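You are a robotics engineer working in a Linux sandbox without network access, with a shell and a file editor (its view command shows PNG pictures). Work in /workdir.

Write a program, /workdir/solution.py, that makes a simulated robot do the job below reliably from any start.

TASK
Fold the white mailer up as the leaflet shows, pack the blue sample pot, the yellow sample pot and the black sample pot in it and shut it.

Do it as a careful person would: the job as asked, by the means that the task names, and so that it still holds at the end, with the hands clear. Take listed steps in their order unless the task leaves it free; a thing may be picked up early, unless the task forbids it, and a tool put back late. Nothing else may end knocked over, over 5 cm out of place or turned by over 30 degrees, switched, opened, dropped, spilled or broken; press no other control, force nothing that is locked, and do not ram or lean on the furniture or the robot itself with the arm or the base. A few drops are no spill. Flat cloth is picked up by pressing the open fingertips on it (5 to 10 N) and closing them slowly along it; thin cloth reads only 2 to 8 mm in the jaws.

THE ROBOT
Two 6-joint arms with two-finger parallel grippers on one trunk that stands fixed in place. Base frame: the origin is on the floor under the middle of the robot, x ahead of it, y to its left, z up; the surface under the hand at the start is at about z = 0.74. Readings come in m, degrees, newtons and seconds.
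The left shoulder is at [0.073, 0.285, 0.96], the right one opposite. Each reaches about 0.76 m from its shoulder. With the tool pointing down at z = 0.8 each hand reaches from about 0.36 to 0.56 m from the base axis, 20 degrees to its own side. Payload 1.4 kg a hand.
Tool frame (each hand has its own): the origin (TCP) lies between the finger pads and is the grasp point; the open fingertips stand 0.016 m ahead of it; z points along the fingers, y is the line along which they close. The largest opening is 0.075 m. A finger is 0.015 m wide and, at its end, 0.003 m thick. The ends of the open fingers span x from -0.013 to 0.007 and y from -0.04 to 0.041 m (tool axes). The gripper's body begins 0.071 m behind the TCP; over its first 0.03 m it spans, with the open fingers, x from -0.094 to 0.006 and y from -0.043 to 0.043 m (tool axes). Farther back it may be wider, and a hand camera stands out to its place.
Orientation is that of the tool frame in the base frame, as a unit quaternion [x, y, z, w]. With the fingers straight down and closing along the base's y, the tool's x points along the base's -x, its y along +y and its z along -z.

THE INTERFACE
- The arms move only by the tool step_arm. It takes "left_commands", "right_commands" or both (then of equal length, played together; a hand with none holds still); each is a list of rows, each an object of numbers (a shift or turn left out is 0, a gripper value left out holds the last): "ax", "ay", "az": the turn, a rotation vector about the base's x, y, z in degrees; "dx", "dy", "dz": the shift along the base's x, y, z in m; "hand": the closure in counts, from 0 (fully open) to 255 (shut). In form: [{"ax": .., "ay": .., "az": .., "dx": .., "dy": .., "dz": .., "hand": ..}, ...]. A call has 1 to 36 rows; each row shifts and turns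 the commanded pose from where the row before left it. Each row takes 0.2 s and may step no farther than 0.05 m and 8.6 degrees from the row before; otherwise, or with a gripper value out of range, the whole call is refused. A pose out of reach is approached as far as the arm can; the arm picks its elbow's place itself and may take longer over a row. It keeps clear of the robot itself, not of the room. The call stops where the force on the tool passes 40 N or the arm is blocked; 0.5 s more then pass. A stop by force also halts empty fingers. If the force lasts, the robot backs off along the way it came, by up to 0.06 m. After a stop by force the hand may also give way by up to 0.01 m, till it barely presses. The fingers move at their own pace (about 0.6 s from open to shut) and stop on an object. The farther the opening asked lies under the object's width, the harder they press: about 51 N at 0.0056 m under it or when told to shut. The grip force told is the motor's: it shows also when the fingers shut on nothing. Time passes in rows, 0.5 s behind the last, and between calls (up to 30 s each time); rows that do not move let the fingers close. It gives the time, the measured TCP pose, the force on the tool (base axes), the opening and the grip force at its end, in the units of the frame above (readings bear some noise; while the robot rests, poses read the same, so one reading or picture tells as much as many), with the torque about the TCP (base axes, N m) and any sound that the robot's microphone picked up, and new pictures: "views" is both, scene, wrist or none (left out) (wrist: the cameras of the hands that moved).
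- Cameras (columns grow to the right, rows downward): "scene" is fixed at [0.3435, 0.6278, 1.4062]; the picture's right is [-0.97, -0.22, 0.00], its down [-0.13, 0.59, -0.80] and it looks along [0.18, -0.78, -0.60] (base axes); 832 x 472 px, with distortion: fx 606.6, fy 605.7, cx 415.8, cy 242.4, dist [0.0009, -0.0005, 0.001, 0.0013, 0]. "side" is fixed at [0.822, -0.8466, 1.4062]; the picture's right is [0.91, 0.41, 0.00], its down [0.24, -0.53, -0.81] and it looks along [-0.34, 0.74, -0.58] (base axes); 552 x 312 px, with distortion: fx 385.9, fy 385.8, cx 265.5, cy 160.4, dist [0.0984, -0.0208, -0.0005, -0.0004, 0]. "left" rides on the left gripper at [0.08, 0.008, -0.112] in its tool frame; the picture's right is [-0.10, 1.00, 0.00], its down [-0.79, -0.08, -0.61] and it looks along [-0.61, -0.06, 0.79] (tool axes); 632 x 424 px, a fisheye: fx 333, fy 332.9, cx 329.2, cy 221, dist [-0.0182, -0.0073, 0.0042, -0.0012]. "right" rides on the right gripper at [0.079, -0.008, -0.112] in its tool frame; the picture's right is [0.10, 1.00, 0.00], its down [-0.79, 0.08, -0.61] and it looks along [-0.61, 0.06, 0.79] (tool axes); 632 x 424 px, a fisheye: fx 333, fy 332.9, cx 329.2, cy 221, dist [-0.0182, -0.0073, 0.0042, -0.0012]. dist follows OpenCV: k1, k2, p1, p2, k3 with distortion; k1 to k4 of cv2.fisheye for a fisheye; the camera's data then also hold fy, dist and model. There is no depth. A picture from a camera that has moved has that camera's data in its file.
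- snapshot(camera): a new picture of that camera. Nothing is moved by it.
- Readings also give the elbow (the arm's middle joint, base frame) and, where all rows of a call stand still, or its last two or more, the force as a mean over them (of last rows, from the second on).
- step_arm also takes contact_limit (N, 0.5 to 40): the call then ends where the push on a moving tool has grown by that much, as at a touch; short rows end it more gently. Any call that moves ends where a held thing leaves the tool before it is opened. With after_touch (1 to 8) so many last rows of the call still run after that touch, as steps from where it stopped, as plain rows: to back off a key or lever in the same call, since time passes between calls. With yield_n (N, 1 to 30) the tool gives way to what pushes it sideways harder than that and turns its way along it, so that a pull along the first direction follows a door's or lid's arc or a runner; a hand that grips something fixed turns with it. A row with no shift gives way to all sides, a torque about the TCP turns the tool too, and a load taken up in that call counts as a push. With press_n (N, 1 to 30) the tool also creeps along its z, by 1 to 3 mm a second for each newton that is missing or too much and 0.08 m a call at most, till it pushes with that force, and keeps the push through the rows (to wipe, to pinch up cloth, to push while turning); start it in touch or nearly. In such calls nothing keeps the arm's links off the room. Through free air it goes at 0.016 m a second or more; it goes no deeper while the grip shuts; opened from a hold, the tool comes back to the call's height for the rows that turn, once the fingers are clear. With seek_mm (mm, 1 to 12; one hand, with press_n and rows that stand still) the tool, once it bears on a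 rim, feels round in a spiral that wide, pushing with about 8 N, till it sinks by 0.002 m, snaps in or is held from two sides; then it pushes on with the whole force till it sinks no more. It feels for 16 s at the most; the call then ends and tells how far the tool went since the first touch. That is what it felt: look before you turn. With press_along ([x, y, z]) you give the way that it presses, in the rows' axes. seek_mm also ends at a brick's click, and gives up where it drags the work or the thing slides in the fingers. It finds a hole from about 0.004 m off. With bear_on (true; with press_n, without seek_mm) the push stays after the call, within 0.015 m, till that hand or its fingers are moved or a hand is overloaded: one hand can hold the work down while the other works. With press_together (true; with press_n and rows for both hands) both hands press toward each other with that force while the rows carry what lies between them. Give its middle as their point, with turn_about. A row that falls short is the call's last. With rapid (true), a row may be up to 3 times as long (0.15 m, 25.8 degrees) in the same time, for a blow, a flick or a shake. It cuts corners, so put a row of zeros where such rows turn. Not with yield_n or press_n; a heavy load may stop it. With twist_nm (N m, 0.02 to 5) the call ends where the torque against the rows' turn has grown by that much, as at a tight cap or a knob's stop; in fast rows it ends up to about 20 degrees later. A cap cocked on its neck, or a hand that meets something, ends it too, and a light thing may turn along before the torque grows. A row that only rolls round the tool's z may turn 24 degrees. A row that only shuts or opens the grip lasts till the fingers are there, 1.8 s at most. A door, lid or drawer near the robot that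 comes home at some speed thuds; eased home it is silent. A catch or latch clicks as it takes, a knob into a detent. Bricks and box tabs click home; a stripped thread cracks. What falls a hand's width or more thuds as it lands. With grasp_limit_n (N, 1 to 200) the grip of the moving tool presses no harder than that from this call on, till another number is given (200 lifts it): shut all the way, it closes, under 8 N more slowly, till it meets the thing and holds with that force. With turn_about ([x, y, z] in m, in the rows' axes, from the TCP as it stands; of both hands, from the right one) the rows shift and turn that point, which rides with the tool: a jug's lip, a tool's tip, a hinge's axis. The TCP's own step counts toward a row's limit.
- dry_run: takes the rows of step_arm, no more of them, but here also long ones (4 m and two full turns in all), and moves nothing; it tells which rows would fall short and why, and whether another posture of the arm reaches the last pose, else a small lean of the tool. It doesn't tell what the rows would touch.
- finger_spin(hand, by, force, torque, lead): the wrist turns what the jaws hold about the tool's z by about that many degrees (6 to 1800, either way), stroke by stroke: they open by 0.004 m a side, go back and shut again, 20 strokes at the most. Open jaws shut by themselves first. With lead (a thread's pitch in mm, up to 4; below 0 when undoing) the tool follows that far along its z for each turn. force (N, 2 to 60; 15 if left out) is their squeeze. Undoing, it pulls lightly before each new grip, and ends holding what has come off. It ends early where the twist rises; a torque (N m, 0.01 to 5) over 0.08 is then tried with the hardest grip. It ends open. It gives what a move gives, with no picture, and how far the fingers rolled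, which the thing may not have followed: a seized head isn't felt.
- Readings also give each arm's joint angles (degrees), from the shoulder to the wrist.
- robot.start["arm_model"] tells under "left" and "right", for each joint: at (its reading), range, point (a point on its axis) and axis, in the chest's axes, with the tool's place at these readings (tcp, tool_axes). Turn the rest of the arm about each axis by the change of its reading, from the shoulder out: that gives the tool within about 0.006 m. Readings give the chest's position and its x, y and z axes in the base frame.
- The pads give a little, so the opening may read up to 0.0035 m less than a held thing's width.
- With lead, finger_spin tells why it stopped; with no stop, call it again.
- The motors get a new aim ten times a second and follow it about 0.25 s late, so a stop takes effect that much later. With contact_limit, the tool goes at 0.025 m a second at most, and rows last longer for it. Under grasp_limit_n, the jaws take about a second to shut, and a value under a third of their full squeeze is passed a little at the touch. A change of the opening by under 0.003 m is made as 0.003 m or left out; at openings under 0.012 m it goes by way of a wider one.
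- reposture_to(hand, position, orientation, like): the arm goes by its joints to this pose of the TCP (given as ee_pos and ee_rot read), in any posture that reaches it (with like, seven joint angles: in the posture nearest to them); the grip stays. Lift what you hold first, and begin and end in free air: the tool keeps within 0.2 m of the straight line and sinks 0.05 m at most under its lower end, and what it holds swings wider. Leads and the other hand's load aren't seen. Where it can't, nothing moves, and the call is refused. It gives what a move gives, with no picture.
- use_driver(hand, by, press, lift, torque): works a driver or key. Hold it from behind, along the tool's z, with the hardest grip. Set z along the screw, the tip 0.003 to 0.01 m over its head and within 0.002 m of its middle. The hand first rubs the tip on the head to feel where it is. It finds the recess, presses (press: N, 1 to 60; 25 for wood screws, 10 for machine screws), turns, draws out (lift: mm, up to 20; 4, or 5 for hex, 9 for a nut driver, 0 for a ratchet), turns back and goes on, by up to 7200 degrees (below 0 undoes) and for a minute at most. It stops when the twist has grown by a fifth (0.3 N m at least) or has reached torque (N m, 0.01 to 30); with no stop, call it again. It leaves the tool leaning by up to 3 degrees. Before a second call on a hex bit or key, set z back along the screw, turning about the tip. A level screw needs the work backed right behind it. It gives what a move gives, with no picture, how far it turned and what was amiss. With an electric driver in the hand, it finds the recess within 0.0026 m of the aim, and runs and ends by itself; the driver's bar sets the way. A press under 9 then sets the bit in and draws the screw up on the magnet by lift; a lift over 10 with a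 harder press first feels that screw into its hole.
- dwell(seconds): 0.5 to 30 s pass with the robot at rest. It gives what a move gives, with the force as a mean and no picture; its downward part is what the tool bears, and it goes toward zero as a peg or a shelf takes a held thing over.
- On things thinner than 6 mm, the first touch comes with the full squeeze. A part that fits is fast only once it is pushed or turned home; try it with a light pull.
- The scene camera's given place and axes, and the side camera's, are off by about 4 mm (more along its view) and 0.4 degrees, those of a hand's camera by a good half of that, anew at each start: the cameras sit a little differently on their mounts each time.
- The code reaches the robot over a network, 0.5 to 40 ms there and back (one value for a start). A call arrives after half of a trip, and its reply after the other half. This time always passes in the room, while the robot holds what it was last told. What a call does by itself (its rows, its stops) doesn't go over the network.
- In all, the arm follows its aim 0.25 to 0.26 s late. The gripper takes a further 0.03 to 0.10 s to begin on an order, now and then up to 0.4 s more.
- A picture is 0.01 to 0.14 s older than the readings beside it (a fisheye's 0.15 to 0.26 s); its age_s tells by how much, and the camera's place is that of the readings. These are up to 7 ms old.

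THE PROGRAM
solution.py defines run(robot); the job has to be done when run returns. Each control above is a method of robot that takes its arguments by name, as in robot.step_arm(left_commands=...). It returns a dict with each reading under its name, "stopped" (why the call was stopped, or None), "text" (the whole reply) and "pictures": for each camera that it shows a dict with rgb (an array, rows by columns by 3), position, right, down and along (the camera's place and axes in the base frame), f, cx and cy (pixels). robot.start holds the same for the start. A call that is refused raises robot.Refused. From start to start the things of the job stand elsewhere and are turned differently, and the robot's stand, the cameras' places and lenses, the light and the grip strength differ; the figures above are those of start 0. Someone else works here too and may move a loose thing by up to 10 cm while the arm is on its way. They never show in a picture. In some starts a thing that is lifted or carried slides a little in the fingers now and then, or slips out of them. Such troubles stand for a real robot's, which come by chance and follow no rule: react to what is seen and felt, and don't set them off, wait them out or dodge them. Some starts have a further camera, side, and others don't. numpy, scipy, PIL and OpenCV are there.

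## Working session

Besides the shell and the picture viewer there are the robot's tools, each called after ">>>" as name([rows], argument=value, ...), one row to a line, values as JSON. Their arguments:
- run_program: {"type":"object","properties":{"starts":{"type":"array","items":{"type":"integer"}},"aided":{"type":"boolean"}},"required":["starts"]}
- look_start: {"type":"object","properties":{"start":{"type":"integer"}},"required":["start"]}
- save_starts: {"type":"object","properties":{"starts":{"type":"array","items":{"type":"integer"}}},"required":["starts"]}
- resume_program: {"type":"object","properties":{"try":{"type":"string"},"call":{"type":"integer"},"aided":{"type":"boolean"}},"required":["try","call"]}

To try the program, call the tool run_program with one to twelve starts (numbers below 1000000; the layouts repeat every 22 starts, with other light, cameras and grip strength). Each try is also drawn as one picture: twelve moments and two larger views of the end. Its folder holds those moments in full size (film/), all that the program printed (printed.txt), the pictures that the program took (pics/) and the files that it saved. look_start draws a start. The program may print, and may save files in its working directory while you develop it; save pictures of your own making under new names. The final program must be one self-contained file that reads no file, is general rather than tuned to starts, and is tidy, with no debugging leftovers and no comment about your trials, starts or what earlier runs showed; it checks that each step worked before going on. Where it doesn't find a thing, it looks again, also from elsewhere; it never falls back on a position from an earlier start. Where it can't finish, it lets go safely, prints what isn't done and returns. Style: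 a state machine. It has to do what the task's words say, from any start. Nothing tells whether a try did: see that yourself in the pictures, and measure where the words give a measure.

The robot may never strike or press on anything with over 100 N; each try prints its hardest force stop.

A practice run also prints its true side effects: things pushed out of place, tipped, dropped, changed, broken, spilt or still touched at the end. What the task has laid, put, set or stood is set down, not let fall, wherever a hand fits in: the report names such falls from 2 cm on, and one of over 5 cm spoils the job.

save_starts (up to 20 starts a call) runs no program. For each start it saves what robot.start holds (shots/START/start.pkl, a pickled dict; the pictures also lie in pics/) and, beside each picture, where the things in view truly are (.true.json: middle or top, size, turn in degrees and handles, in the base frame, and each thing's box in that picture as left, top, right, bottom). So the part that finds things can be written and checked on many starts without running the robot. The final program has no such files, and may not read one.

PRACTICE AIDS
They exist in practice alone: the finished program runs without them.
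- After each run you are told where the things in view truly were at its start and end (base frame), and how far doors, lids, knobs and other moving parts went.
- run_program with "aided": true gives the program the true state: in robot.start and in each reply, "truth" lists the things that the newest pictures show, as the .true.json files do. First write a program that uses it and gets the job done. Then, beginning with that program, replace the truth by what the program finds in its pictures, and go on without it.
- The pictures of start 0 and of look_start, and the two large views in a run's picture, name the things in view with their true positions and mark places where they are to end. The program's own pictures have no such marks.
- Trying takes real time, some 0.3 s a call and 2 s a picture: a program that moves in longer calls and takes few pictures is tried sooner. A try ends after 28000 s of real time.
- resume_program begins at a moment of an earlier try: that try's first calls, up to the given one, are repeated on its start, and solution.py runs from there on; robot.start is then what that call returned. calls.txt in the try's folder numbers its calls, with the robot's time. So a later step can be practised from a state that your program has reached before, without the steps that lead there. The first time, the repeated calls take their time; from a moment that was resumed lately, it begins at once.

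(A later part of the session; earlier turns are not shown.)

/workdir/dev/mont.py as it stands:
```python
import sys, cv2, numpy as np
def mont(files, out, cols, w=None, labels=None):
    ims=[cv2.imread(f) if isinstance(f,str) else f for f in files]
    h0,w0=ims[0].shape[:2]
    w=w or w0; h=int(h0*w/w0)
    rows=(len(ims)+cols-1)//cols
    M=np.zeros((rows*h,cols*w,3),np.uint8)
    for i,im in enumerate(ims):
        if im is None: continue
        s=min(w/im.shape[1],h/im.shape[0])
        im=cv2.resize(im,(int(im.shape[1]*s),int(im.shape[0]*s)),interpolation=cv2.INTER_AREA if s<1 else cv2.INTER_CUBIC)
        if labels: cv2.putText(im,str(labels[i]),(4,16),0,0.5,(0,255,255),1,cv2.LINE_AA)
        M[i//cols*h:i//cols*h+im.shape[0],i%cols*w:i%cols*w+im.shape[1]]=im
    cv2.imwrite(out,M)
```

>>> resume_program(try="075_start4", call=394, aided=true)

```text
start 4: the program ran to its end; ended at 653 s after 21 calls; force stops 0; side effects: sample box lid is still touched; sample box right dust is still touched; picture: runs/079_start4/film.png
truly, at the start (base frame, m): white mailer middle [0.427, -0.021, 0.741], turned -105.0 degrees; blue sample pot middle [0.575, 0.373, 0.752], turned 164.0 degrees; white mailer inside top [0.431, -0.022, 0.743], turned -105.0 degrees; yellow sample pot middle [0.455, -0.353, 0.752], turned 140.0 degrees; black sample pot middle [0.515, -0.263, 0.752], turned 137.0 degrees; white mailer right inner wall middle [0.377, -0.209, 0.741], turned to 0.0 degrees (shut 90.0, open 0.0); white mailer right wall top middle [0.386, -0.176, 0.741], turned to 0.0 degrees (shut 90.0, open 0.0); white mailer left front ear middle [0.369, 0.116, 0.741], turned to -0.0 degrees (shut 90.0, open 0.0); white mailer right outer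 wall middle [0.395, -0.142, 0.741], turned to 0.0 degrees (shut 90.0, open 0.0); white mailer right front ear middle [0.308, -0.111, 0.741], turned to -0.0 degrees (shut 90.0, open 0.0); white mailer front wall middle [0.338, 0.003, 0.741], turned to 0.0 degrees (shut 90.0, open 0.0); white mailer right back ear middle [0.486, -0.158, 0.741], turned to 0.0 degrees (shut 90.0, open 0.0); white mailer left outer wall middle [0.459, 0.1, 0.741], turned to 0.0 degrees (shut 90.0, open 0.0); white mailer left wall top middle [0.468, 0.133, 0.741], turned to 0.0 degrees (shut 90.0, open 0.0); white mailer left inner wall middle [0.477, 0.166, 0.741], turned to 0.0 degrees (shut 90.0, open 0.0); white mailer back wall middle [0.517, -0.045, 0.741], turned to -0.0 degrees (shut 90.0, open 0.0)
truly, at the end (base frame, m): white mailer middle [0.402, -0.007, 0.758], turned -73.0 degrees; blue sample pot middle [0.575, 0.373, 0.752], turned 164.0 degrees; white mailer inside top [0.406, -0.006, 0.76], turned -73.0 degrees; yellow sample pot middle [0.455, -0.353, 0.752], turned 140.0 degrees; black sample pot middle [0.363, -0.425, 0.752], turned 110.0 degrees; white mailer right lid wing middle [0.442, -0.112, 0.863], turned to 32.2 degrees (shut 90.0, open 0.0); white mailer left lid wing middle [0.378, 0.069, 0.875], turned to 68.1 degrees (shut 90.0, open 0.0); white mailer lid middle [0.423, -0.012, 0.878], turned to 24.4 degrees (shut 90.0, open 0.0); white mailer left wall top middle [0.369, 0.071, 0.828], turned to 96.6 degrees (shut 90.0, open 0.0); white mailer right wall top middle [0.422, -0.101, 0.812], turned to 94.9 degrees (shut 90.0, open 0.0); white mailer tuck flap middle [0.367, -0.035, 0.936], turned to 39.4 degrees (shut 90.0, open 0.0); white mailer left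 inner wall middle [0.373, 0.072, 0.797], turned to 83.7 degrees (shut 90.0, open 0.0); white mailer left outer wall middle [0.371, 0.078, 0.798], turned to 89.5 degrees (shut 90.0, open 0.0); white mailer back wall middle [0.457, 0.006, 0.798], turned to 91.0 degrees (shut 90.0, open 0.0); white mailer right back ear middle [0.457, -0.087, 0.784], turned to 89.6 degrees (shut 90.0, open 0.0); white mailer right inner wall middle [0.424, -0.094, 0.781], turned to 84.8 degrees (shut 90.0, open 0.0)
truly, parts that move: white mailer right inner wall turns from 90 (shut) to 0 (open) degrees: 0 at the start, 0 to 94.1 on the way, 84.8 at the end; white mailer right wall top turns from 90 (shut) to 0 (open) degrees: 0 at the start, 0 to 95 on the way, 94.9 at the end; white mailer left front ear turns from 90 (shut) to 0 (open) degrees: -0 at the start, -0 to -0 on the way, -0 at the end; white mailer right outer wall turns from 90 (shut) to 0 (open) degrees: 0 at the start, 0 to 89.6 on the way, 89.6 at the end; white mailer right front ear turns from 90 (shut) to 0 (open) degrees: -0 at the start, -0 to -0 on the way, -0 at the end; white mailer front wall turns from 90 (shut) to 0 (open) degrees: 0 at the start, 0 to 89.9 on the way, 89.9 at the end; white mailer right back ear turns from 90 (shut) to 0 (open) degrees: 0 at the start, 0 to 89.6 on the way, 89.6 at the end; white mailer left outer wall turns from 90 (shut) to 0 (open) degrees: 0 at the start, 0 to 89.6 on the way, 89.5 at the end
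```

```bash
cd /workdir; python3 dev/v.py -k side -c 4 -w 320 -z .18 -s="-4:"
```

```text
/workdir/runs/079_start4
#396 l (62 69 146) e=(5 8 -1) F=(0 4 1) w=17.4
  #397 box ([0.386, 0.025, 0.742], -90.0, 0) {'llw': 123, 'tf': 44}
#401 r (33 -91 136) e=(2 -17 3) F=(-3 -9 1) w=2.6
  #402 box ([0.376, 0.02, 0.744], -98.0, 1) {'llw': 107, 'rlw': 100, 'tf': 34}
  #404 box ([0.375, 0.007, 0.741], -97.0, 0) {'llw': 65, 'rlw': 50, 'tf': 39}
#406 r (57 -61 152) e=(2 -2 3) F=(-1 -1 0) w=31.4
  #407 box ([0.389, -0.002, 0.742], -85.0, 0) {'llw': 65, 'rlw': 44, 'tf': 39}
#408 l (106 34 145) e=(2 2 2) F=(-3 2 1) w=17.0 r (96 -87 150) e=(-2 2 7) F=(-3 1 2) w=31.1
  #409 box ([0.426, -0.024, 0.743], -87.0, 1) {'llw': 71, 'rlw': 45, 'tf': 39}
#410 l (26 62 136) e=(5 2 3) F=(1 -0 -0) w=17.0 r (23 -60 142) e=(2 -0 8) F=(0 -1 4) w=31.1
  #411 box ([0.427, -0.025, 0.742], -84.0, 0) {'llw': 68, 'l': 19, 'rlw': 46, 'tf': 39}
#412 l (6 61 126) e=(6 1 10) F=(0 2 3) w=16.6 r (8 -57 152) e=(8 3 35) F=(-1 -4 15) w=20.0
  #413 box ([0.404, -0.009, 0.755], -74.0, 7) {'llw': 68, 'l': 24, 'rlw': 33, 'tf': 39}
#414 l (4 62 126) e=(16 0 25) F=(1 4 6) w=16.3 r (0 -59 156) e=(12 2 56) F=(-4 -9 27) w=22.6
  #415 box ([0.402, -0.007, 0.758], -73.0, 10) {'llw': 68, 'l': 24, 'rlw': 32, 'tf': 39}
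```

View /workdir/dev/m1.png

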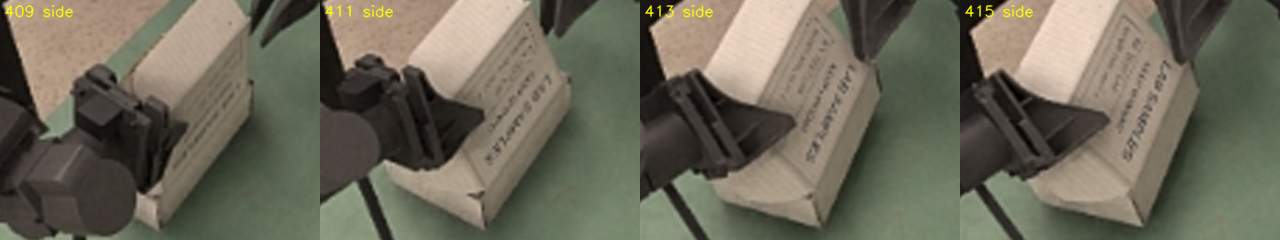

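```bash
cd /workdir; ls; ls dev; wc -l dev/*.py; cat dev/lib.py
```

```text
dev
pics
runs
shots
solution.py
start0
__pycache__
avg_004_start2.npy
avg_004_start2.png
avg_004_start24.npy
avg_004_start24.png
box.py
cal.py
cal2.py
cal3.py
cal4.py
dry.py
fake.py
fit.py
geo.py
leaf.png
lib.py
lib_old.py
m1.png
m2.png
mont.py
mv.py
plan.py
plot.py
prim.py
reach.py
rect.png
scan.py
shape.py
stiff.py
t.py
tab.py
top.py
v.py
   24 dev/box.py
   35 dev/cal.py
   41 dev/cal2.py
   47 dev/cal3.py
   25 dev/cal4.py
   17 dev/dry.py
   55 dev/fake.py
   46 dev/fit.py
   44 dev/geo.py
  184 dev/lib.py
  137 dev/lib_old.py
   14 dev/mont.py
   52 dev/mv.py
   38 dev/plan.py
   19 dev/plot.py
  251 dev/prim.py
   13 dev/reach.py
   31 dev/scan.py
   44 dev/shape.py
   16 dev/stiff.py
   27 dev/t.py
   10 dev/tab.py
   14 dev/top.py
   23 dev/v.py
 1207 total
import numpy as np, pickle, os, cv2, re
from scipy.spatial.transform import Rotation as Rot, Slerp
np.set_printoptions(precision=4,suppress=True,linewidth=200)
def rv(v): return Rot.from_rotvec(v).as_matrix()
def rx(d): return rv([np.radians(d),0,0])
def ry(d): return rv([0,np.radians(d),0])
def rz(d): return rv([0,0,np.radians(d)])
def logR(R): return Rot.from_matrix(R).as_rotvec()
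DOWN=np.diag([-1.,1,-1])
def tool(head,pitch=0,roll=0):
    "pitch>0: fingers point toward heading (away from camera); roll>0: fingers point to the left of heading"
    return rz(head)@rx(roll)@ry(-pitch)@DOWN
def project(c,P):
    P=np.asarray(P,float)-c['position']
    x,y,z=P@c['right'],P@c['down'],P@c['along']
    d=c['dist']
    if c['model']=='fisheye':
        r=np.hypot(x,y)+1e-12; th=np.arctan2(r,z); t=th*(1+d[0]*th**2+d[1]*th**4+d[2]*th**6+d[3]*th**8)
        a,b=x/r*t,y/r*t
    else:
        x,y=x/z,y/z; r2=x*x+y*y; k=1+d[0]*r2+d[1]*r2**2+d[4]*r2**3
        a=x*k+2*d[2]*x*y+d[3]*(r2+2*x*x); b=y*k+d[2]*(r2+2*y*y)+2*d[3]*x*y
    return np.stack([c['f']*a+c['cx'],c['fy']*b+c['cy']],-1)
J=[0,1,3,4,5,6]
class Kin:
    def __init__(s,start,side):
        m=start['arm_model'][side]; c=np.array(start['chest position'])
        s.at=np.radians(np.array(m['at'])[J]); s.rng=np.radians(np.array(m['range'])[J])
        s.pt=np.array(m['point'])[J]+c; s.ax=np.array(m['axis'])[J]; s.ax/=np.linalg.norm(s.ax,axis=1)[:,None]
        s.p=np.array(m['tcp'])+c; s.R=Rot.from_matrix(np.array(m['tool_axes']).T).as_matrix()
    def fk(s,q,full=False):
        R=np.eye(3);t=np.zeros(3);P=[];A=[]
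        for i in range(6):
            P.append(R@s.pt[i]+t);A.append(R@s.ax[i])
            Q=rv(s.ax[i]*(q[i]-s.at[i])); t=t+R@(s.pt[i]-Q@s.pt[i]); R=R@Q
        if full: return R@s.p+t,R@s.R,np.array(P),np.array(A)
        return R@s.p+t,R@s.R
    def ik(s,p,R,q=None):
        q=s.at.copy() if q is None else q.copy()
        for it in range(60):
            p0,R0,P,A=s.fk(q,True); e=np.r_[p-p0,0.2*logR(R@R0.T)]
            if np.linalg.norm(e)<1e-5: break
            Jm=np.vstack([np.cross(A,p0-P).T,0.2*A.T])
            dq=np.linalg.solve(Jm.T@Jm+1e-4*np.eye(6),Jm.T@e); dq*=min(1,0.4/np.abs(dq).max())
            q=np.clip(q+dq,s.rng[:,0],s.rng[:,1])
        return q,np.linalg.norm(e),np.degrees(np.minimum(q-s.rng[:,0],s.rng[:,1]-q)).min()
class Arm(Kin):
    "kinematics plus a linear model of true pose minus read pose"
    SIG=np.r_[[.025]*6,[.008]*3,[.015]*3,[.001]*3,[.003]*3,[.003]*3,[.25]*6,[.001]*12,[.0025]*3,[.004]*3]
    def __init__(s,start,side):
        Kin.__init__(s,start,side); s.x=np.zeros(len(s.SIG)); s.C=np.diag(s.SIG**2)
    def feats(s,q,lag=np.zeros(6),cam=False):
        p,R,P,A=s.fk(q,True); Jm=np.vstack([np.cross(A,p-P).T,A.T]); I=np.eye(3)
        com=[(P[1]+P[2])/2,(P[2]+P[3])/2,P[4],p+R@[-.03,0,-.1]]
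        tau=np.array([A[j]@sum(np.cross(c-P[j],[0,0,-9.8*m]) for c,m,f in zip(com,(1.4,1,.8,.8),(1,2,3,5)) if j<=f) for j in range(6)])
        sh=lambda Q:np.vstack([Q,0*Q]); tw=lambda c,Q:np.vstack([np.cross(Q.T,p-c).T,Q])
        L=[I]
        for j in range(4): L.append(L[-1]@rv(s.ax[j]*(q[j]-s.at[j])))
        return np.hstack([Jm,sh(I),tw(P[0],I),(Jm*tau)[:,1:4]*[1,1,3],(Jm*tau)[:,3:],(Jm*np.tanh(tau/.05))[:,3:],Jm*lag]+[sh(Q) for Q in L[1:]]+[sh(R)*cam,tw(p+R@[.08,0,-.112],R)*cam])
    def jac(s,q):
        p,R,P,A=s.fk(q,True); return np.vstack([np.cross(A,p-P).T,A.T])
    def true(s,p,R,q,lag=np.zeros(6)):
        e=s.feats(q,lag)@s.x; return p+e[:3],rv(e[3:])@R
    def read(s,p,R,q):
        p1,R1=p,R
        for it in range(2):
            q=s.ik(p1,R1,q)[0]; e=s.feats(q)@s.x; p1,R1=p-e[:3],rv(-e[3:])@R
        return p1,R1,q
    def learn(s,q,lag,e):
        H=s.feats(q,lag,True); N=np.diag([.0008]*3+[.002]*3)**2; S=H@s.C@H.T+N; y=e-H@s.x
        G=s.C@H.T@np.linalg.inv(S); s.x=s.x+G@y; s.C=s.C-G@H@s.C; return y
STIFF=np.array([75,75,75,11,11,10.])
class Halt(Exception): pass
H2=('left','right')
class Bot:
    "aim: wanted true pose; cmd: commanded pose in the readings' frame"
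    def __init__(s,robot,resume=None):
        s.robot=robot; s.r=robot.start; s.n=0; s.hist={}; s.shots=[]; s.rec=[]; s.truth=s.r.get('truth')
        if resume:
            st=pickle.load(open(f'/workdir/runs/{resume[0]}/state.pkl','rb'))
            s.hist={k:v for k,v in st.items() if k<=resume[1]}; s.n=resume[1]
            s.cmd,s.kin,s.v=pickle.loads(s.hist[s.n])
            if 'left_ee_pos' not in s.r: s.r=s.v['r']
        else:
            s.kin={h:Arm(s.r,h) for h in H2}
            s.cmd={h:s.reading(h) for h in H2}; s.v={}
    def reading(s,h): return np.array(s.r[h+'_ee_pos']),Rot.from_quat(s.r[h+'_ee_rot']).as_matrix()
    def err(s,h):
        p,R=s.reading(h); return np.r_[s.cmd[h][0]-p,logR(s.cmd[h][1]@R.T)]
    def lag(s,h):
        Jm=s.kin[h].jac(s.q(h)); return np.clip(np.linalg.solve(Jm.T@Jm+1e-4*np.eye(6),Jm.T@s.err(h)),-.012,.012)
    def pose(s,h): return s.kin[h].true(*s.reading(h),s.q(h),s.lag(h))
    def aim(s,h): return s.kin[h].true(*s.cmd[h],s.kin[h].ik(*s.cmd[h],s.q(h))[0])
    def q(s,h): return np.radians(np.array(s.r[h+'_joint angles'])[J])
    def force(s,h): return np.array(s.r[h+'_ft_force'])
    def note(s):
        s.v['r']={k:v for k,v in s.r.items() if k not in('pictures','truth')}
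        s.hist[s.n]=pickle.dumps((s.cmd,s.kin,s.v))
    def save(s):
        s.note(); pickle.dump(s.hist,open('state.pkl','wb')); pickle.dump(s.shots,open('shots.pkl','wb')); pickle.dump(s.rec,open('rec.pkl','wb'))
    def snap(s,cam):
        s.note(); r=s.robot.snapshot(camera=cam); s.n+=1; s.truth=r.get('truth')
        c=r['pictures'][cam]; s.shots.append(dict(n=s.n,cam=cam,pic=c,truth=s.truth,r={k:v for k,v in s.r.items() if k not in('pictures','truth','text')},cmd=dict(s.cmd),pose={h:s.pose(h) for h in H2},view=s.view(cam,c)))
        return c
    def view(s,cam,c):
        "camera pose after calibration"
        p=np.array(c['position'],float); R=Rot.from_matrix(np.array([c['right'],c['down'],c['along']]).T).as_matrix()
        if cam not in H2: return p,R
        e=s.kin[cam].feats(s.q(cam),s.lag(cam),True)@s.kin[cam].x; t=s.reading(cam)[0]; Q=rv(e[3:]); return t+e[:3]+Q@(p-t),Q@R
    def angles(s,*cams):
        T={}
        for c in cams or('scene',):
            s.snap(c)
            for t in s.truth: T[t['name'].replace('white mailer','').strip()]=t
        b=T.get('')
        print(f'  #{s.n} box',b and (b['centre'],b['yaw'],b['tilt']),{''.join(w[0] for w in k.split()):round(t['now']) for k,t in sorted(T.items()) if abs(t.get('now',0))>1.6 and (not s.v.get('keys') or ''.join(w[0] for w in k.split()) in s.v['keys'])})
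        return T
    def path(s,h,way,step,turn):
        p,R=s.aim(h); out=[]; q=s.q(h)
        for w in way:
            p1=p if w[0] is None else np.array(w[0],float); R1=R if len(w)<2 or w[1] is None else w[1]
            d=logR(R1@R.T); n=max(1,int(np.ceil(max(np.linalg.norm(p1-p)/(w[3] if len(w)>3 else step),np.degrees(np.linalg.norm(d))/turn)-1e-3)))
            for i in range(1,n+1):
                a,B,q=s.kin[h].read(p+(p1-p)*i/n,rv(d*i/n)@R,q); out.append((a,B,w[2] if len(w)>2 else None))
            p,R=p1,R1
        return out
    def go(s,left=None,right=None,step=0.03,turn=7.5,quiet=False,**kw):
        P={h:s.path(h,w,step,turn) for h,w in(('left',left),('right',right)) if w}
        n=max(map(len,P.values()))
        for h in P: P[h]+=[P[h][-1]]*(n-len(P[h]))
        again=0
        while any(P.values()):
            s.note(); args={}; c0=dict(s.cmd)
            for h in P:
                rows=[];p,R=s.cmd[h]
                for p1,R1,g in P[h][:36]:
                    d=p1-p; w=np.degrees(logR(R1@R.T)); row=dict(zip(('dx','dy','dz','ax','ay','az'),map(float,np.r_[d,w])))
                    if g is not None: row['hand']=int(g)
                    rows.append(row); p,R=p1,R1
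                args[h+'_commands']=rows; s.cmd[h]=(p,R)
            s.r=s.robot.step_arm(**args,**kw); s.n+=1
            extra=[l for l in s.r['text'].split('\n') if l and not l.startswith(('stops so far','time_s','left_','right_','chest','left joints','right joints'))]
            s.v['clicks']=s.v.get('clicks',0)+sum(l.count('click') for l in extra if l.startswith('heard'))
            if s.r['stopped']: s.cmd={h:s.reading(h) for h in H2}
            s.rec.append(dict(n=s.n,hands=list(P),cmd=dict(s.cmd),r={k:v for k,v in s.r.items() if k not in('pictures','truth','text')}))
            if not quiet or extra:
                B=s.v.get('B'); f=lambda v:'('+' '.join(f'{x:.0f}' for x in v)+')'
                print(f'#{s.n}',*[f'{h[0]} {f(B.inv(s.pose(h)))} e={f(-B.R.T@s.err(h)[:3]*1000)} F={f(B.R.T@s.force(h))} w={s.r[h+"_gripper_width"]*1000:.1f}' for h in P],*[e[:100] for e in extra])
            if 'out of reach' in s.r['text']: print(extra); raise Halt('reach')
            if s.r['stopped'] and 'left the tool' in s.r['text'] and again<4:
                again+=1; k=int(re.search(r'stopped in row (\d+)',s.r['text'])[1])-1 if 'stopped in row' in s.r['text'] else len(rows)-1; m=len(next(iter(P.values())))
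                P={h:P[h][k:] if h in P else [c0[h]+(None,)]*(m-k) for h in H2}; ts=np.linspace(0,1,5)[1:-1]
                P={h:[(s.cmd[h][0]+t*(w[0][0]-s.cmd[h][0]),rv(t*logR(w[0][1]@s.cmd[h][1].T))@s.cmd[h][1],None) for t in ts]+w for h,w in P.items()}; continue
            if s.r['stopped']: break
            P={h:w[36:] for h,w in P.items()}
        return s.r['stopped']
    def rel(s,h,d,g=None,**kw): return s.go(**{h:[(s.aim(h)[0]+d,None,g)]},**kw)
    def one(s,h,way,**kw): return s.go(**{h:way},**kw)
    def load(s,h,way,F,off=(-3,0,16)):
        "the aim that presses with force F at the fingertip"
        p,R=way[:2]; K=s.kin[h]; Jm=K.jac(K.ik(p,R,s.q(h))[0]); F=np.array(F,float)
        d=Jm@(Jm.T@np.r_[F,np.cross(R@np.array(off)/1000,F)]/STIFF); return (p+d[:3],rv(d[3:])@R)+tuple(way[2:])
import sys
def main(robot,job,resume=None):
    so=sys.stdout; sys.stdout=open('log.txt','w')
    b=Bot(robot,resume)
    try: job(b)
    except Exception:
        import traceback; traceback.print_exc(file=sys.stdout,limit=-3)
    finally: b.save(); sys.stdout.close(); sys.stdout=so
class Box:
    "X to the lid, Y left, mm"
    def __init__(s,x,y,yaw): s.p=np.array([x,y,.74]); s.R=rz(yaw+90)
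    def at(s,X,Y,Z,R,off=(-3,0,16),g=None):
        R=s.R@R; return (s.p+s.R@np.array([X,Y,Z])/1000-R@np.array(off)/1000,R,g)
    def inv(s,pose,off=(-3,0,16)): return (s.R.T@(pose[0]+pose[1]@np.array(off)/1000-s.p)*1000).round(1)
def true_box(T):
    T={t['name'].replace('white mailer','').strip():t for t in T}; m=T['']; c=np.array(m['centre'][:2]); num=den=0
    piv={'back wall':(61.5,0),'front wall':(-61.5,0),'left outer wall':(0,93.2),'right outer wall':(0,-93.2)}
    a0=np.radians(m['yaw']+90); z=0
    for k,v in piv.items():
        if k in T: d=np.array(T[k]['pivot'][:2])-c; z+=complex(*d)*np.conj(complex(*v))
    a=a0+0.5*np.angle(z*np.exp(-1j*a0)) if z else a0
    return Box(c[0],c[1],np.degrees(a)-90)
```

```bash
cd /workdir; cat dev/mv.py; cat dev/fit.py; cat dev/box.py
```

```text
from lib import *
from fit import samples,fit,camT
def wait(b,s):
    b.note(); b.r=b.robot.dwell(seconds=s); b.n+=1
def hold(b,h,n=14,rows=8,d=(0,0,-1)):
    b.note(); b.r=b.robot.step_arm(**{h+'_commands':[{} for _ in range(rows)]},press_n=n,press_along=list(d),bear_on=True); b.n+=1
    b.cmd[h]=b.reading(h); print(f'#{b.n} hold',h,b.pose(h)[0],b.force(h),b.r['stopped'])
def learn(b,h,B):
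    P,N=samples(); wait(b,.5); c=b.snap(h); p,R=b.view(h,c); Q=B.R@rz(-90)
    if b.robot.__class__.__name__=='Fake': return
    wide=np.trace(b.kin[h].C[:6,:6])>.0022
    p1,R1,n,e,_=fit(c,P,N,Q.T@(p-B.p),Q.T@R,ranges=(45,30,30,20,20,12,6,3,3) if wide else (20,12,6,3,3))
    cp,cR=camT(c); dR=Q@R1@cR.T; t=b.reading(h)[0]; y=0
    if n>100 and e<.5: y=b.kin[h].learn(b.q(h),b.lag(h),np.r_[B.p+Q@p1+dR@(t-cp)-t,logR(dR)])
    print('learn',h,n,round(e,2),(y*np.array([1e3,1e3,1e3,57,57,57])).round(1))
CAL=[(-20,70,110,40,5,0),(-90,40,70,90,25,-15),(-100,0,90,10,10,20),(-20,-10,60,115,25,-15),(40,30,70,60,30,0),(100,110,60,20,25,-20),(110,100,90,100,10,-25),(0,190,50,90,20,0),(-60,150,100,70,-15,10),(0,170,60,10,15,20),(30,80,60,125,15,-20),(-60,80,70,-15,0,0)]
def calibrate(b,B):
    b.go(left=[([0.27,0.38,0.93],tool(0))],right=[([0.27,-0.38,0.93],tool(0))],quiet=True)
    for h,m in(('right',1),('left',-1)):
        for k,(X,Y,Z,hd,pi,ro) in enumerate(CAL):
            w=B.at(X,-m*Y,Z,tool(m*hd,pi,m*ro),g=255*(k%2)); q,e,mg=b.kin[h].ik(*w[:2])
            if e>1e-4 or mg<5: print('skip',h,k); continue
            b.one(h,[w],quiet=True); learn(b,h,B)
        b.one(h,[([0.3,-m*.35,0.9],tool(0))],quiet=True)
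def drag(b,B,T,pts=((0,120),(0,-120)),N=5):
    R={'left':tool(-45,10),'right':tool(45,10)}; P=dict(zip(H2,pts))
    def at(C,h,Z): return Box(*(C.p+C.R@np.r_[P[h],0]/1000)[:2],-90).at(0,0,Z,R[h],g=255)
    b.go(**{h:[at(B,h,70),at(B,h,15)] for h in H2},quiet=True)
    b.go(**{h:[at(B,h,3),b.load(h,at(B,h,3),[0,0,-N])] for h in H2},step=.005)
    p0={h:b.pose(h)[0]-at(B,h,3)[0] for h in H2}; a=logR(T.R@B.R.T)[2]; y0=np.degrees(np.arctan2(B.R[1,0],B.R[0,0]))-90
    Cs=[Box(*(B.p+(T.p-B.p)*t)[:2],y0+np.degrees(a)*t) for t in np.linspace(0,1,8)[1:]]
    b.go(**{h:[b.load(h,at(C,h,3),[0,0,-N]) for C in Cs] for h in H2},step=.01)
    for k in range(2):
        e={h:(at(T,h,3)[0]+p0[h]-b.pose(h)[0])*[1,1,0] for h in H2}; print(e)
        b.go(**{h:[(b.aim(h)[0]+e[h],)] for h in H2},step=.005)
    b.go(**{h:[b.pose(h),at(T,h,20),at(T,h,70)] for h in H2},step=.015)
def fake(b): return b.robot.__class__.__name__=='Fake'
def found(b):
    T=[]
    if fake(b): b.n+=2; b.robot.n+=2; return b.v['B']
    for c in('scene','side'): b.snap(c); T+=b.truth
    B=b.v['B']=true_box(T); print('box',B.p,np.degrees(np.arctan2(B.R[1,0],B.R[0,0])).round(1)); return B
def tip(pose,off=(-1.5,0,17)): return pose[0]+pose[1]@np.array(off)/1000
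def servo(b,ways,holds={},gain=.7,lim=.04,quiet=False,step=.015):
    "one call per waypoint; the fingertip's error is fed back"
    bias=b.v.setdefault('bias',{h:np.zeros(3) for h in H2}); n=max(map(len,ways.values()))
    for i in range(n):
        W={h:w[min(i,len(w)-1)] for h,w in ways.items()}; C=dict(W)
        for h,(w,F) in holds.items(): W[h]=w; C[h]=b.load(h,w,F)
        if b.go(**{h:[(c[0]+bias[h],)+tuple(c[1:])] for h,c in C.items()},quiet=quiet or i<n-1,step=step): return True
        for h in W:
            bias[h]+=gain*(tip(W[h])-tip(b.pose(h)))*[1,1,h not in holds]; bias[h]*=min(1,lim/(np.linalg.norm(bias[h])+1e-9))
import sys,pickle; sys.path.insert(0,'/workdir/dev')
from lib import *
from scipy.ndimage import map_coordinates, gaussian_filter
from scipy.optimize import least_squares
HALF=np.array([(10,-124.3),(90,-124.3),(90,-122.5),(122,-120.3),(146,-107.7),(146,-68.5),(142,-64.8),(142,-63),(156,-63),(156,-59.2),(223,-56.3),(223,-44),(226,-43),(226,-38),(226,-32),(226,-27),(226,-22),(223,-21),(223,21),(226,22),(226,27),(226,32),(226,38),(226,43),(223,44),(223,56.3),(156,59.2),(156,63),(142,63),(142,64.8),(146,68.5),(146,107.7),(122,120.4),(90,122.7),(82,127),(90,129),(100,134),(108,140),(117,150),(126,164),(134.6,178),(134.6,218.7),(82,237.5),(82,244),(76.7,244),(76.7,280),(75,289),(70,296),(63,300),(56,300.7),(0,300.7)])/1000
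def samples(half=HALF,ds=0.004):
    P=[];N=[]
    for a,b in zip(half[:-1],half[1:]):
        L=np.linalg.norm(b-a)
        if L<0.009: continue
        t=(b-a)/L
        for s in np.arange(0.003,L-0.002,ds):
            for m in(1,-1): P.append((a+t*s)*[m,1]); N.append(np.array([t[1],-t[0]])*[m,1])
    P=np.c_[P,np.full(len(P),.003)];N=np.c_[N,np.zeros(len(N))]
    return P,N
def camT(c):
    R=Rot.from_matrix(np.array([c['right'],c['down'],c['along']]).T).as_matrix(); return np.array(c['position'],float),R
def withT(c,p,R): return dict(c,position=p,right=R[:,0],down=R[:,1],along=R[:,2])
def fit(c,P,N,p,R,ranges=(45,30,20,12,6,3,3),dbg=False):
    rgb=c['rgb'].astype(float); g=gaussian_filter(rgb[...,0],0.7); H,W=g.shape
    hi=np.percentile(g,90); dark=gaussian_filter(rgb.max(-1),1)<0.3*hi
    dark=cv2.dilate(cv2.morphologyEx(dark.astype(np.uint8),cv2.MORPH_OPEN,np.ones((9,9))),np.ones((7,7)))>0
    for it,rg in enumerate(ranges):
        cc=withT(c,p,R); q=project(cc,P); T=np.cross([0,0,1],N); t=project(cc,P+T*1e-3)-q; n=np.c_[t[:,1],-t[:,0]]; n/=np.linalg.norm(n,axis=1)[:,None]
        n*=np.sign(((project(cc,P+N*1e-3)-q)*n).sum(1))[:,None]
        s=np.arange(-rg-3,rg+3.01,.5); X=q[:,None]+s[None,:,None]*n[:,None]
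        v=map_coordinates(g,[X[...,1],X[...,0]],order=1,cval=np.nan); dk=map_coordinates(dark.astype(np.uint8),[X[...,1],X[...,0]],order=0,cval=1)
        d=v[:,4:-8]-v[:,8:-4]; d[~np.isfinite(d)|(dk[:,6:-6]>0)|(v[:,:-12]<.55*hi)]=0; s2=s[6:-6]
        k=np.argmax(d*(1-.3*np.abs(s2)/rg),1); i=np.arange(len(k)); ok=(d[i,k]>.1*hi)&(k>0)&(k<len(s2)-1)&((P-p)@R[:,2]>0.02)
        k=np.clip(k,1,len(s2)-2); a,b,e=d[i,k-1],d[i,k],d[i,k+1]; off=s2[k]+.25*np.clip((a-e)/(a-2*b+e-1e-9),-1,1)
        m=q+off[:,None]*n
        def res(x):
            r=((project(withT(c,p+x[:3],rv(x[3:])@R),P[ok])-m[ok])*n[ok]).sum(1)
            return np.r_[r,x[:3]*(1500 if it<2 else 30)]
        x=least_squares(res,np.zeros(6),loss='cauchy',f_scale=max(rg/4,.5),x_scale=.01).x; r=res(x)[:-3]
        p=p+x[:3];R=rv(x[3:])@R
    return p,R,ok.sum(),np.median(np.abs(r)),(ok,m,n)
def boxT(x,y,yaw): return np.array([x,y,.74]),rz(yaw)
if __name__=='__main__':
    P,N=samples(); out={}
    for run,B in(('004_start2',boxT(.3222,.0644,-86.8)),('004_start24',boxT(.3222,.0646,-86.8))):
        S=pickle.load(open(f'runs/{run}/shots.pkl','rb')); acc=[]
        for s in S[:32]:
            c=s['pic']; p,R=camT(c); p,R=B[1].T@(p-B[0]),B[1].T@R
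            p1,R1,n,e,_=fit(c,P,N,p,R); s['fit']=(p1,R1,n,e)
        pickle.dump(S,open(f'runs/{run}/fit.pkl','wb'))
"the mailer as hinged panels; X to the lid, Y left, mm"
from lib import *
EAR=[(64.8,90),(122.6,90),(120.4,122),(107.7,146),(68.5,146),(64.8,142)]
WING=[(127,82),(237.5,82),(218.7,134.6),(178,134.6),(150,117),(140,108),(134,100),(129,90)]
rect=lambda x0,x1,y0,y1:[(x0,y0),(x1,y0),(x1,y1),(x0,y1)]
PAN={'base':(None,None,None,rect(-61.5,61.5,-93.2,93.2)),
 'fw':('base',(-61.5,0),(0,1),rect(-124.3,-61.5,-90,90)),'bw':('base',(61.5,0),(0,-1),rect(61.5,124.5,-90,90)),
 'l':('bw',(124.5,0),(0,-1),rect(124.5,244,-82,82)),
 'tf':('l',(244,0),(0,-1),[(244,-76.7),(280,-76.7),(296,-70),(300.7,-56),(300.7,56),(296,70),(280,76.7),(244,76.7)])}
for s,m in(('l',1),('r',-1)):
    M=lambda P,k=1:[(k*x,m*y) for x,y in P]
    PAN[s+'fe']=('fw',(0,90*m),(m,0),M(EAR,-1)); PAN[s+'be']=('bw',(0,90*m),(m,0),M(EAR)); PAN[s+'lw']=('l',(0,82*m),(m,0),M(WING))
    PAN[s+'ow']=('base',(0,93.2*m),(m,0),M(rect(-63,63,93.2,156.2))); PAN[s+'wt']=(s+'ow',(0,156.2*m),(m,0),M(rect(-59.2,59.2,156.2,163.1)))
    PAN[s+'iw']=(s+'wt',(0,163.1*m),(m,0),M([(-59.2,163.1),(59.2,163.1),(56.3,223),(43,226),(-43,226),(-56.3,223)]))
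def frames(A):
    T={}
    for k,(par,c,ax,_) in PAN.items():
        if par is None: T[k]=(np.eye(3),np.zeros(3)); continue
        R,t=T[par]; c=np.r_[c,1.5]; Q=rv(np.r_[ax,0]*np.radians(A.get(k,0))); T[k]=(R@Q,t+R@(c-Q@c))
    return T
def pt(A,k,x,y,z=1.5):
    R,t=frames(A)[k]; return R@[x,y,z]+t
def panels(A,B):
    T=frames(A); return {k:(np.array([(x,y,z) for z in(0,3) for x,y in P[3]])@T[k][0].T+T[k][1])@B.R.T/1000+B.p for k,P in PAN.items()}
```

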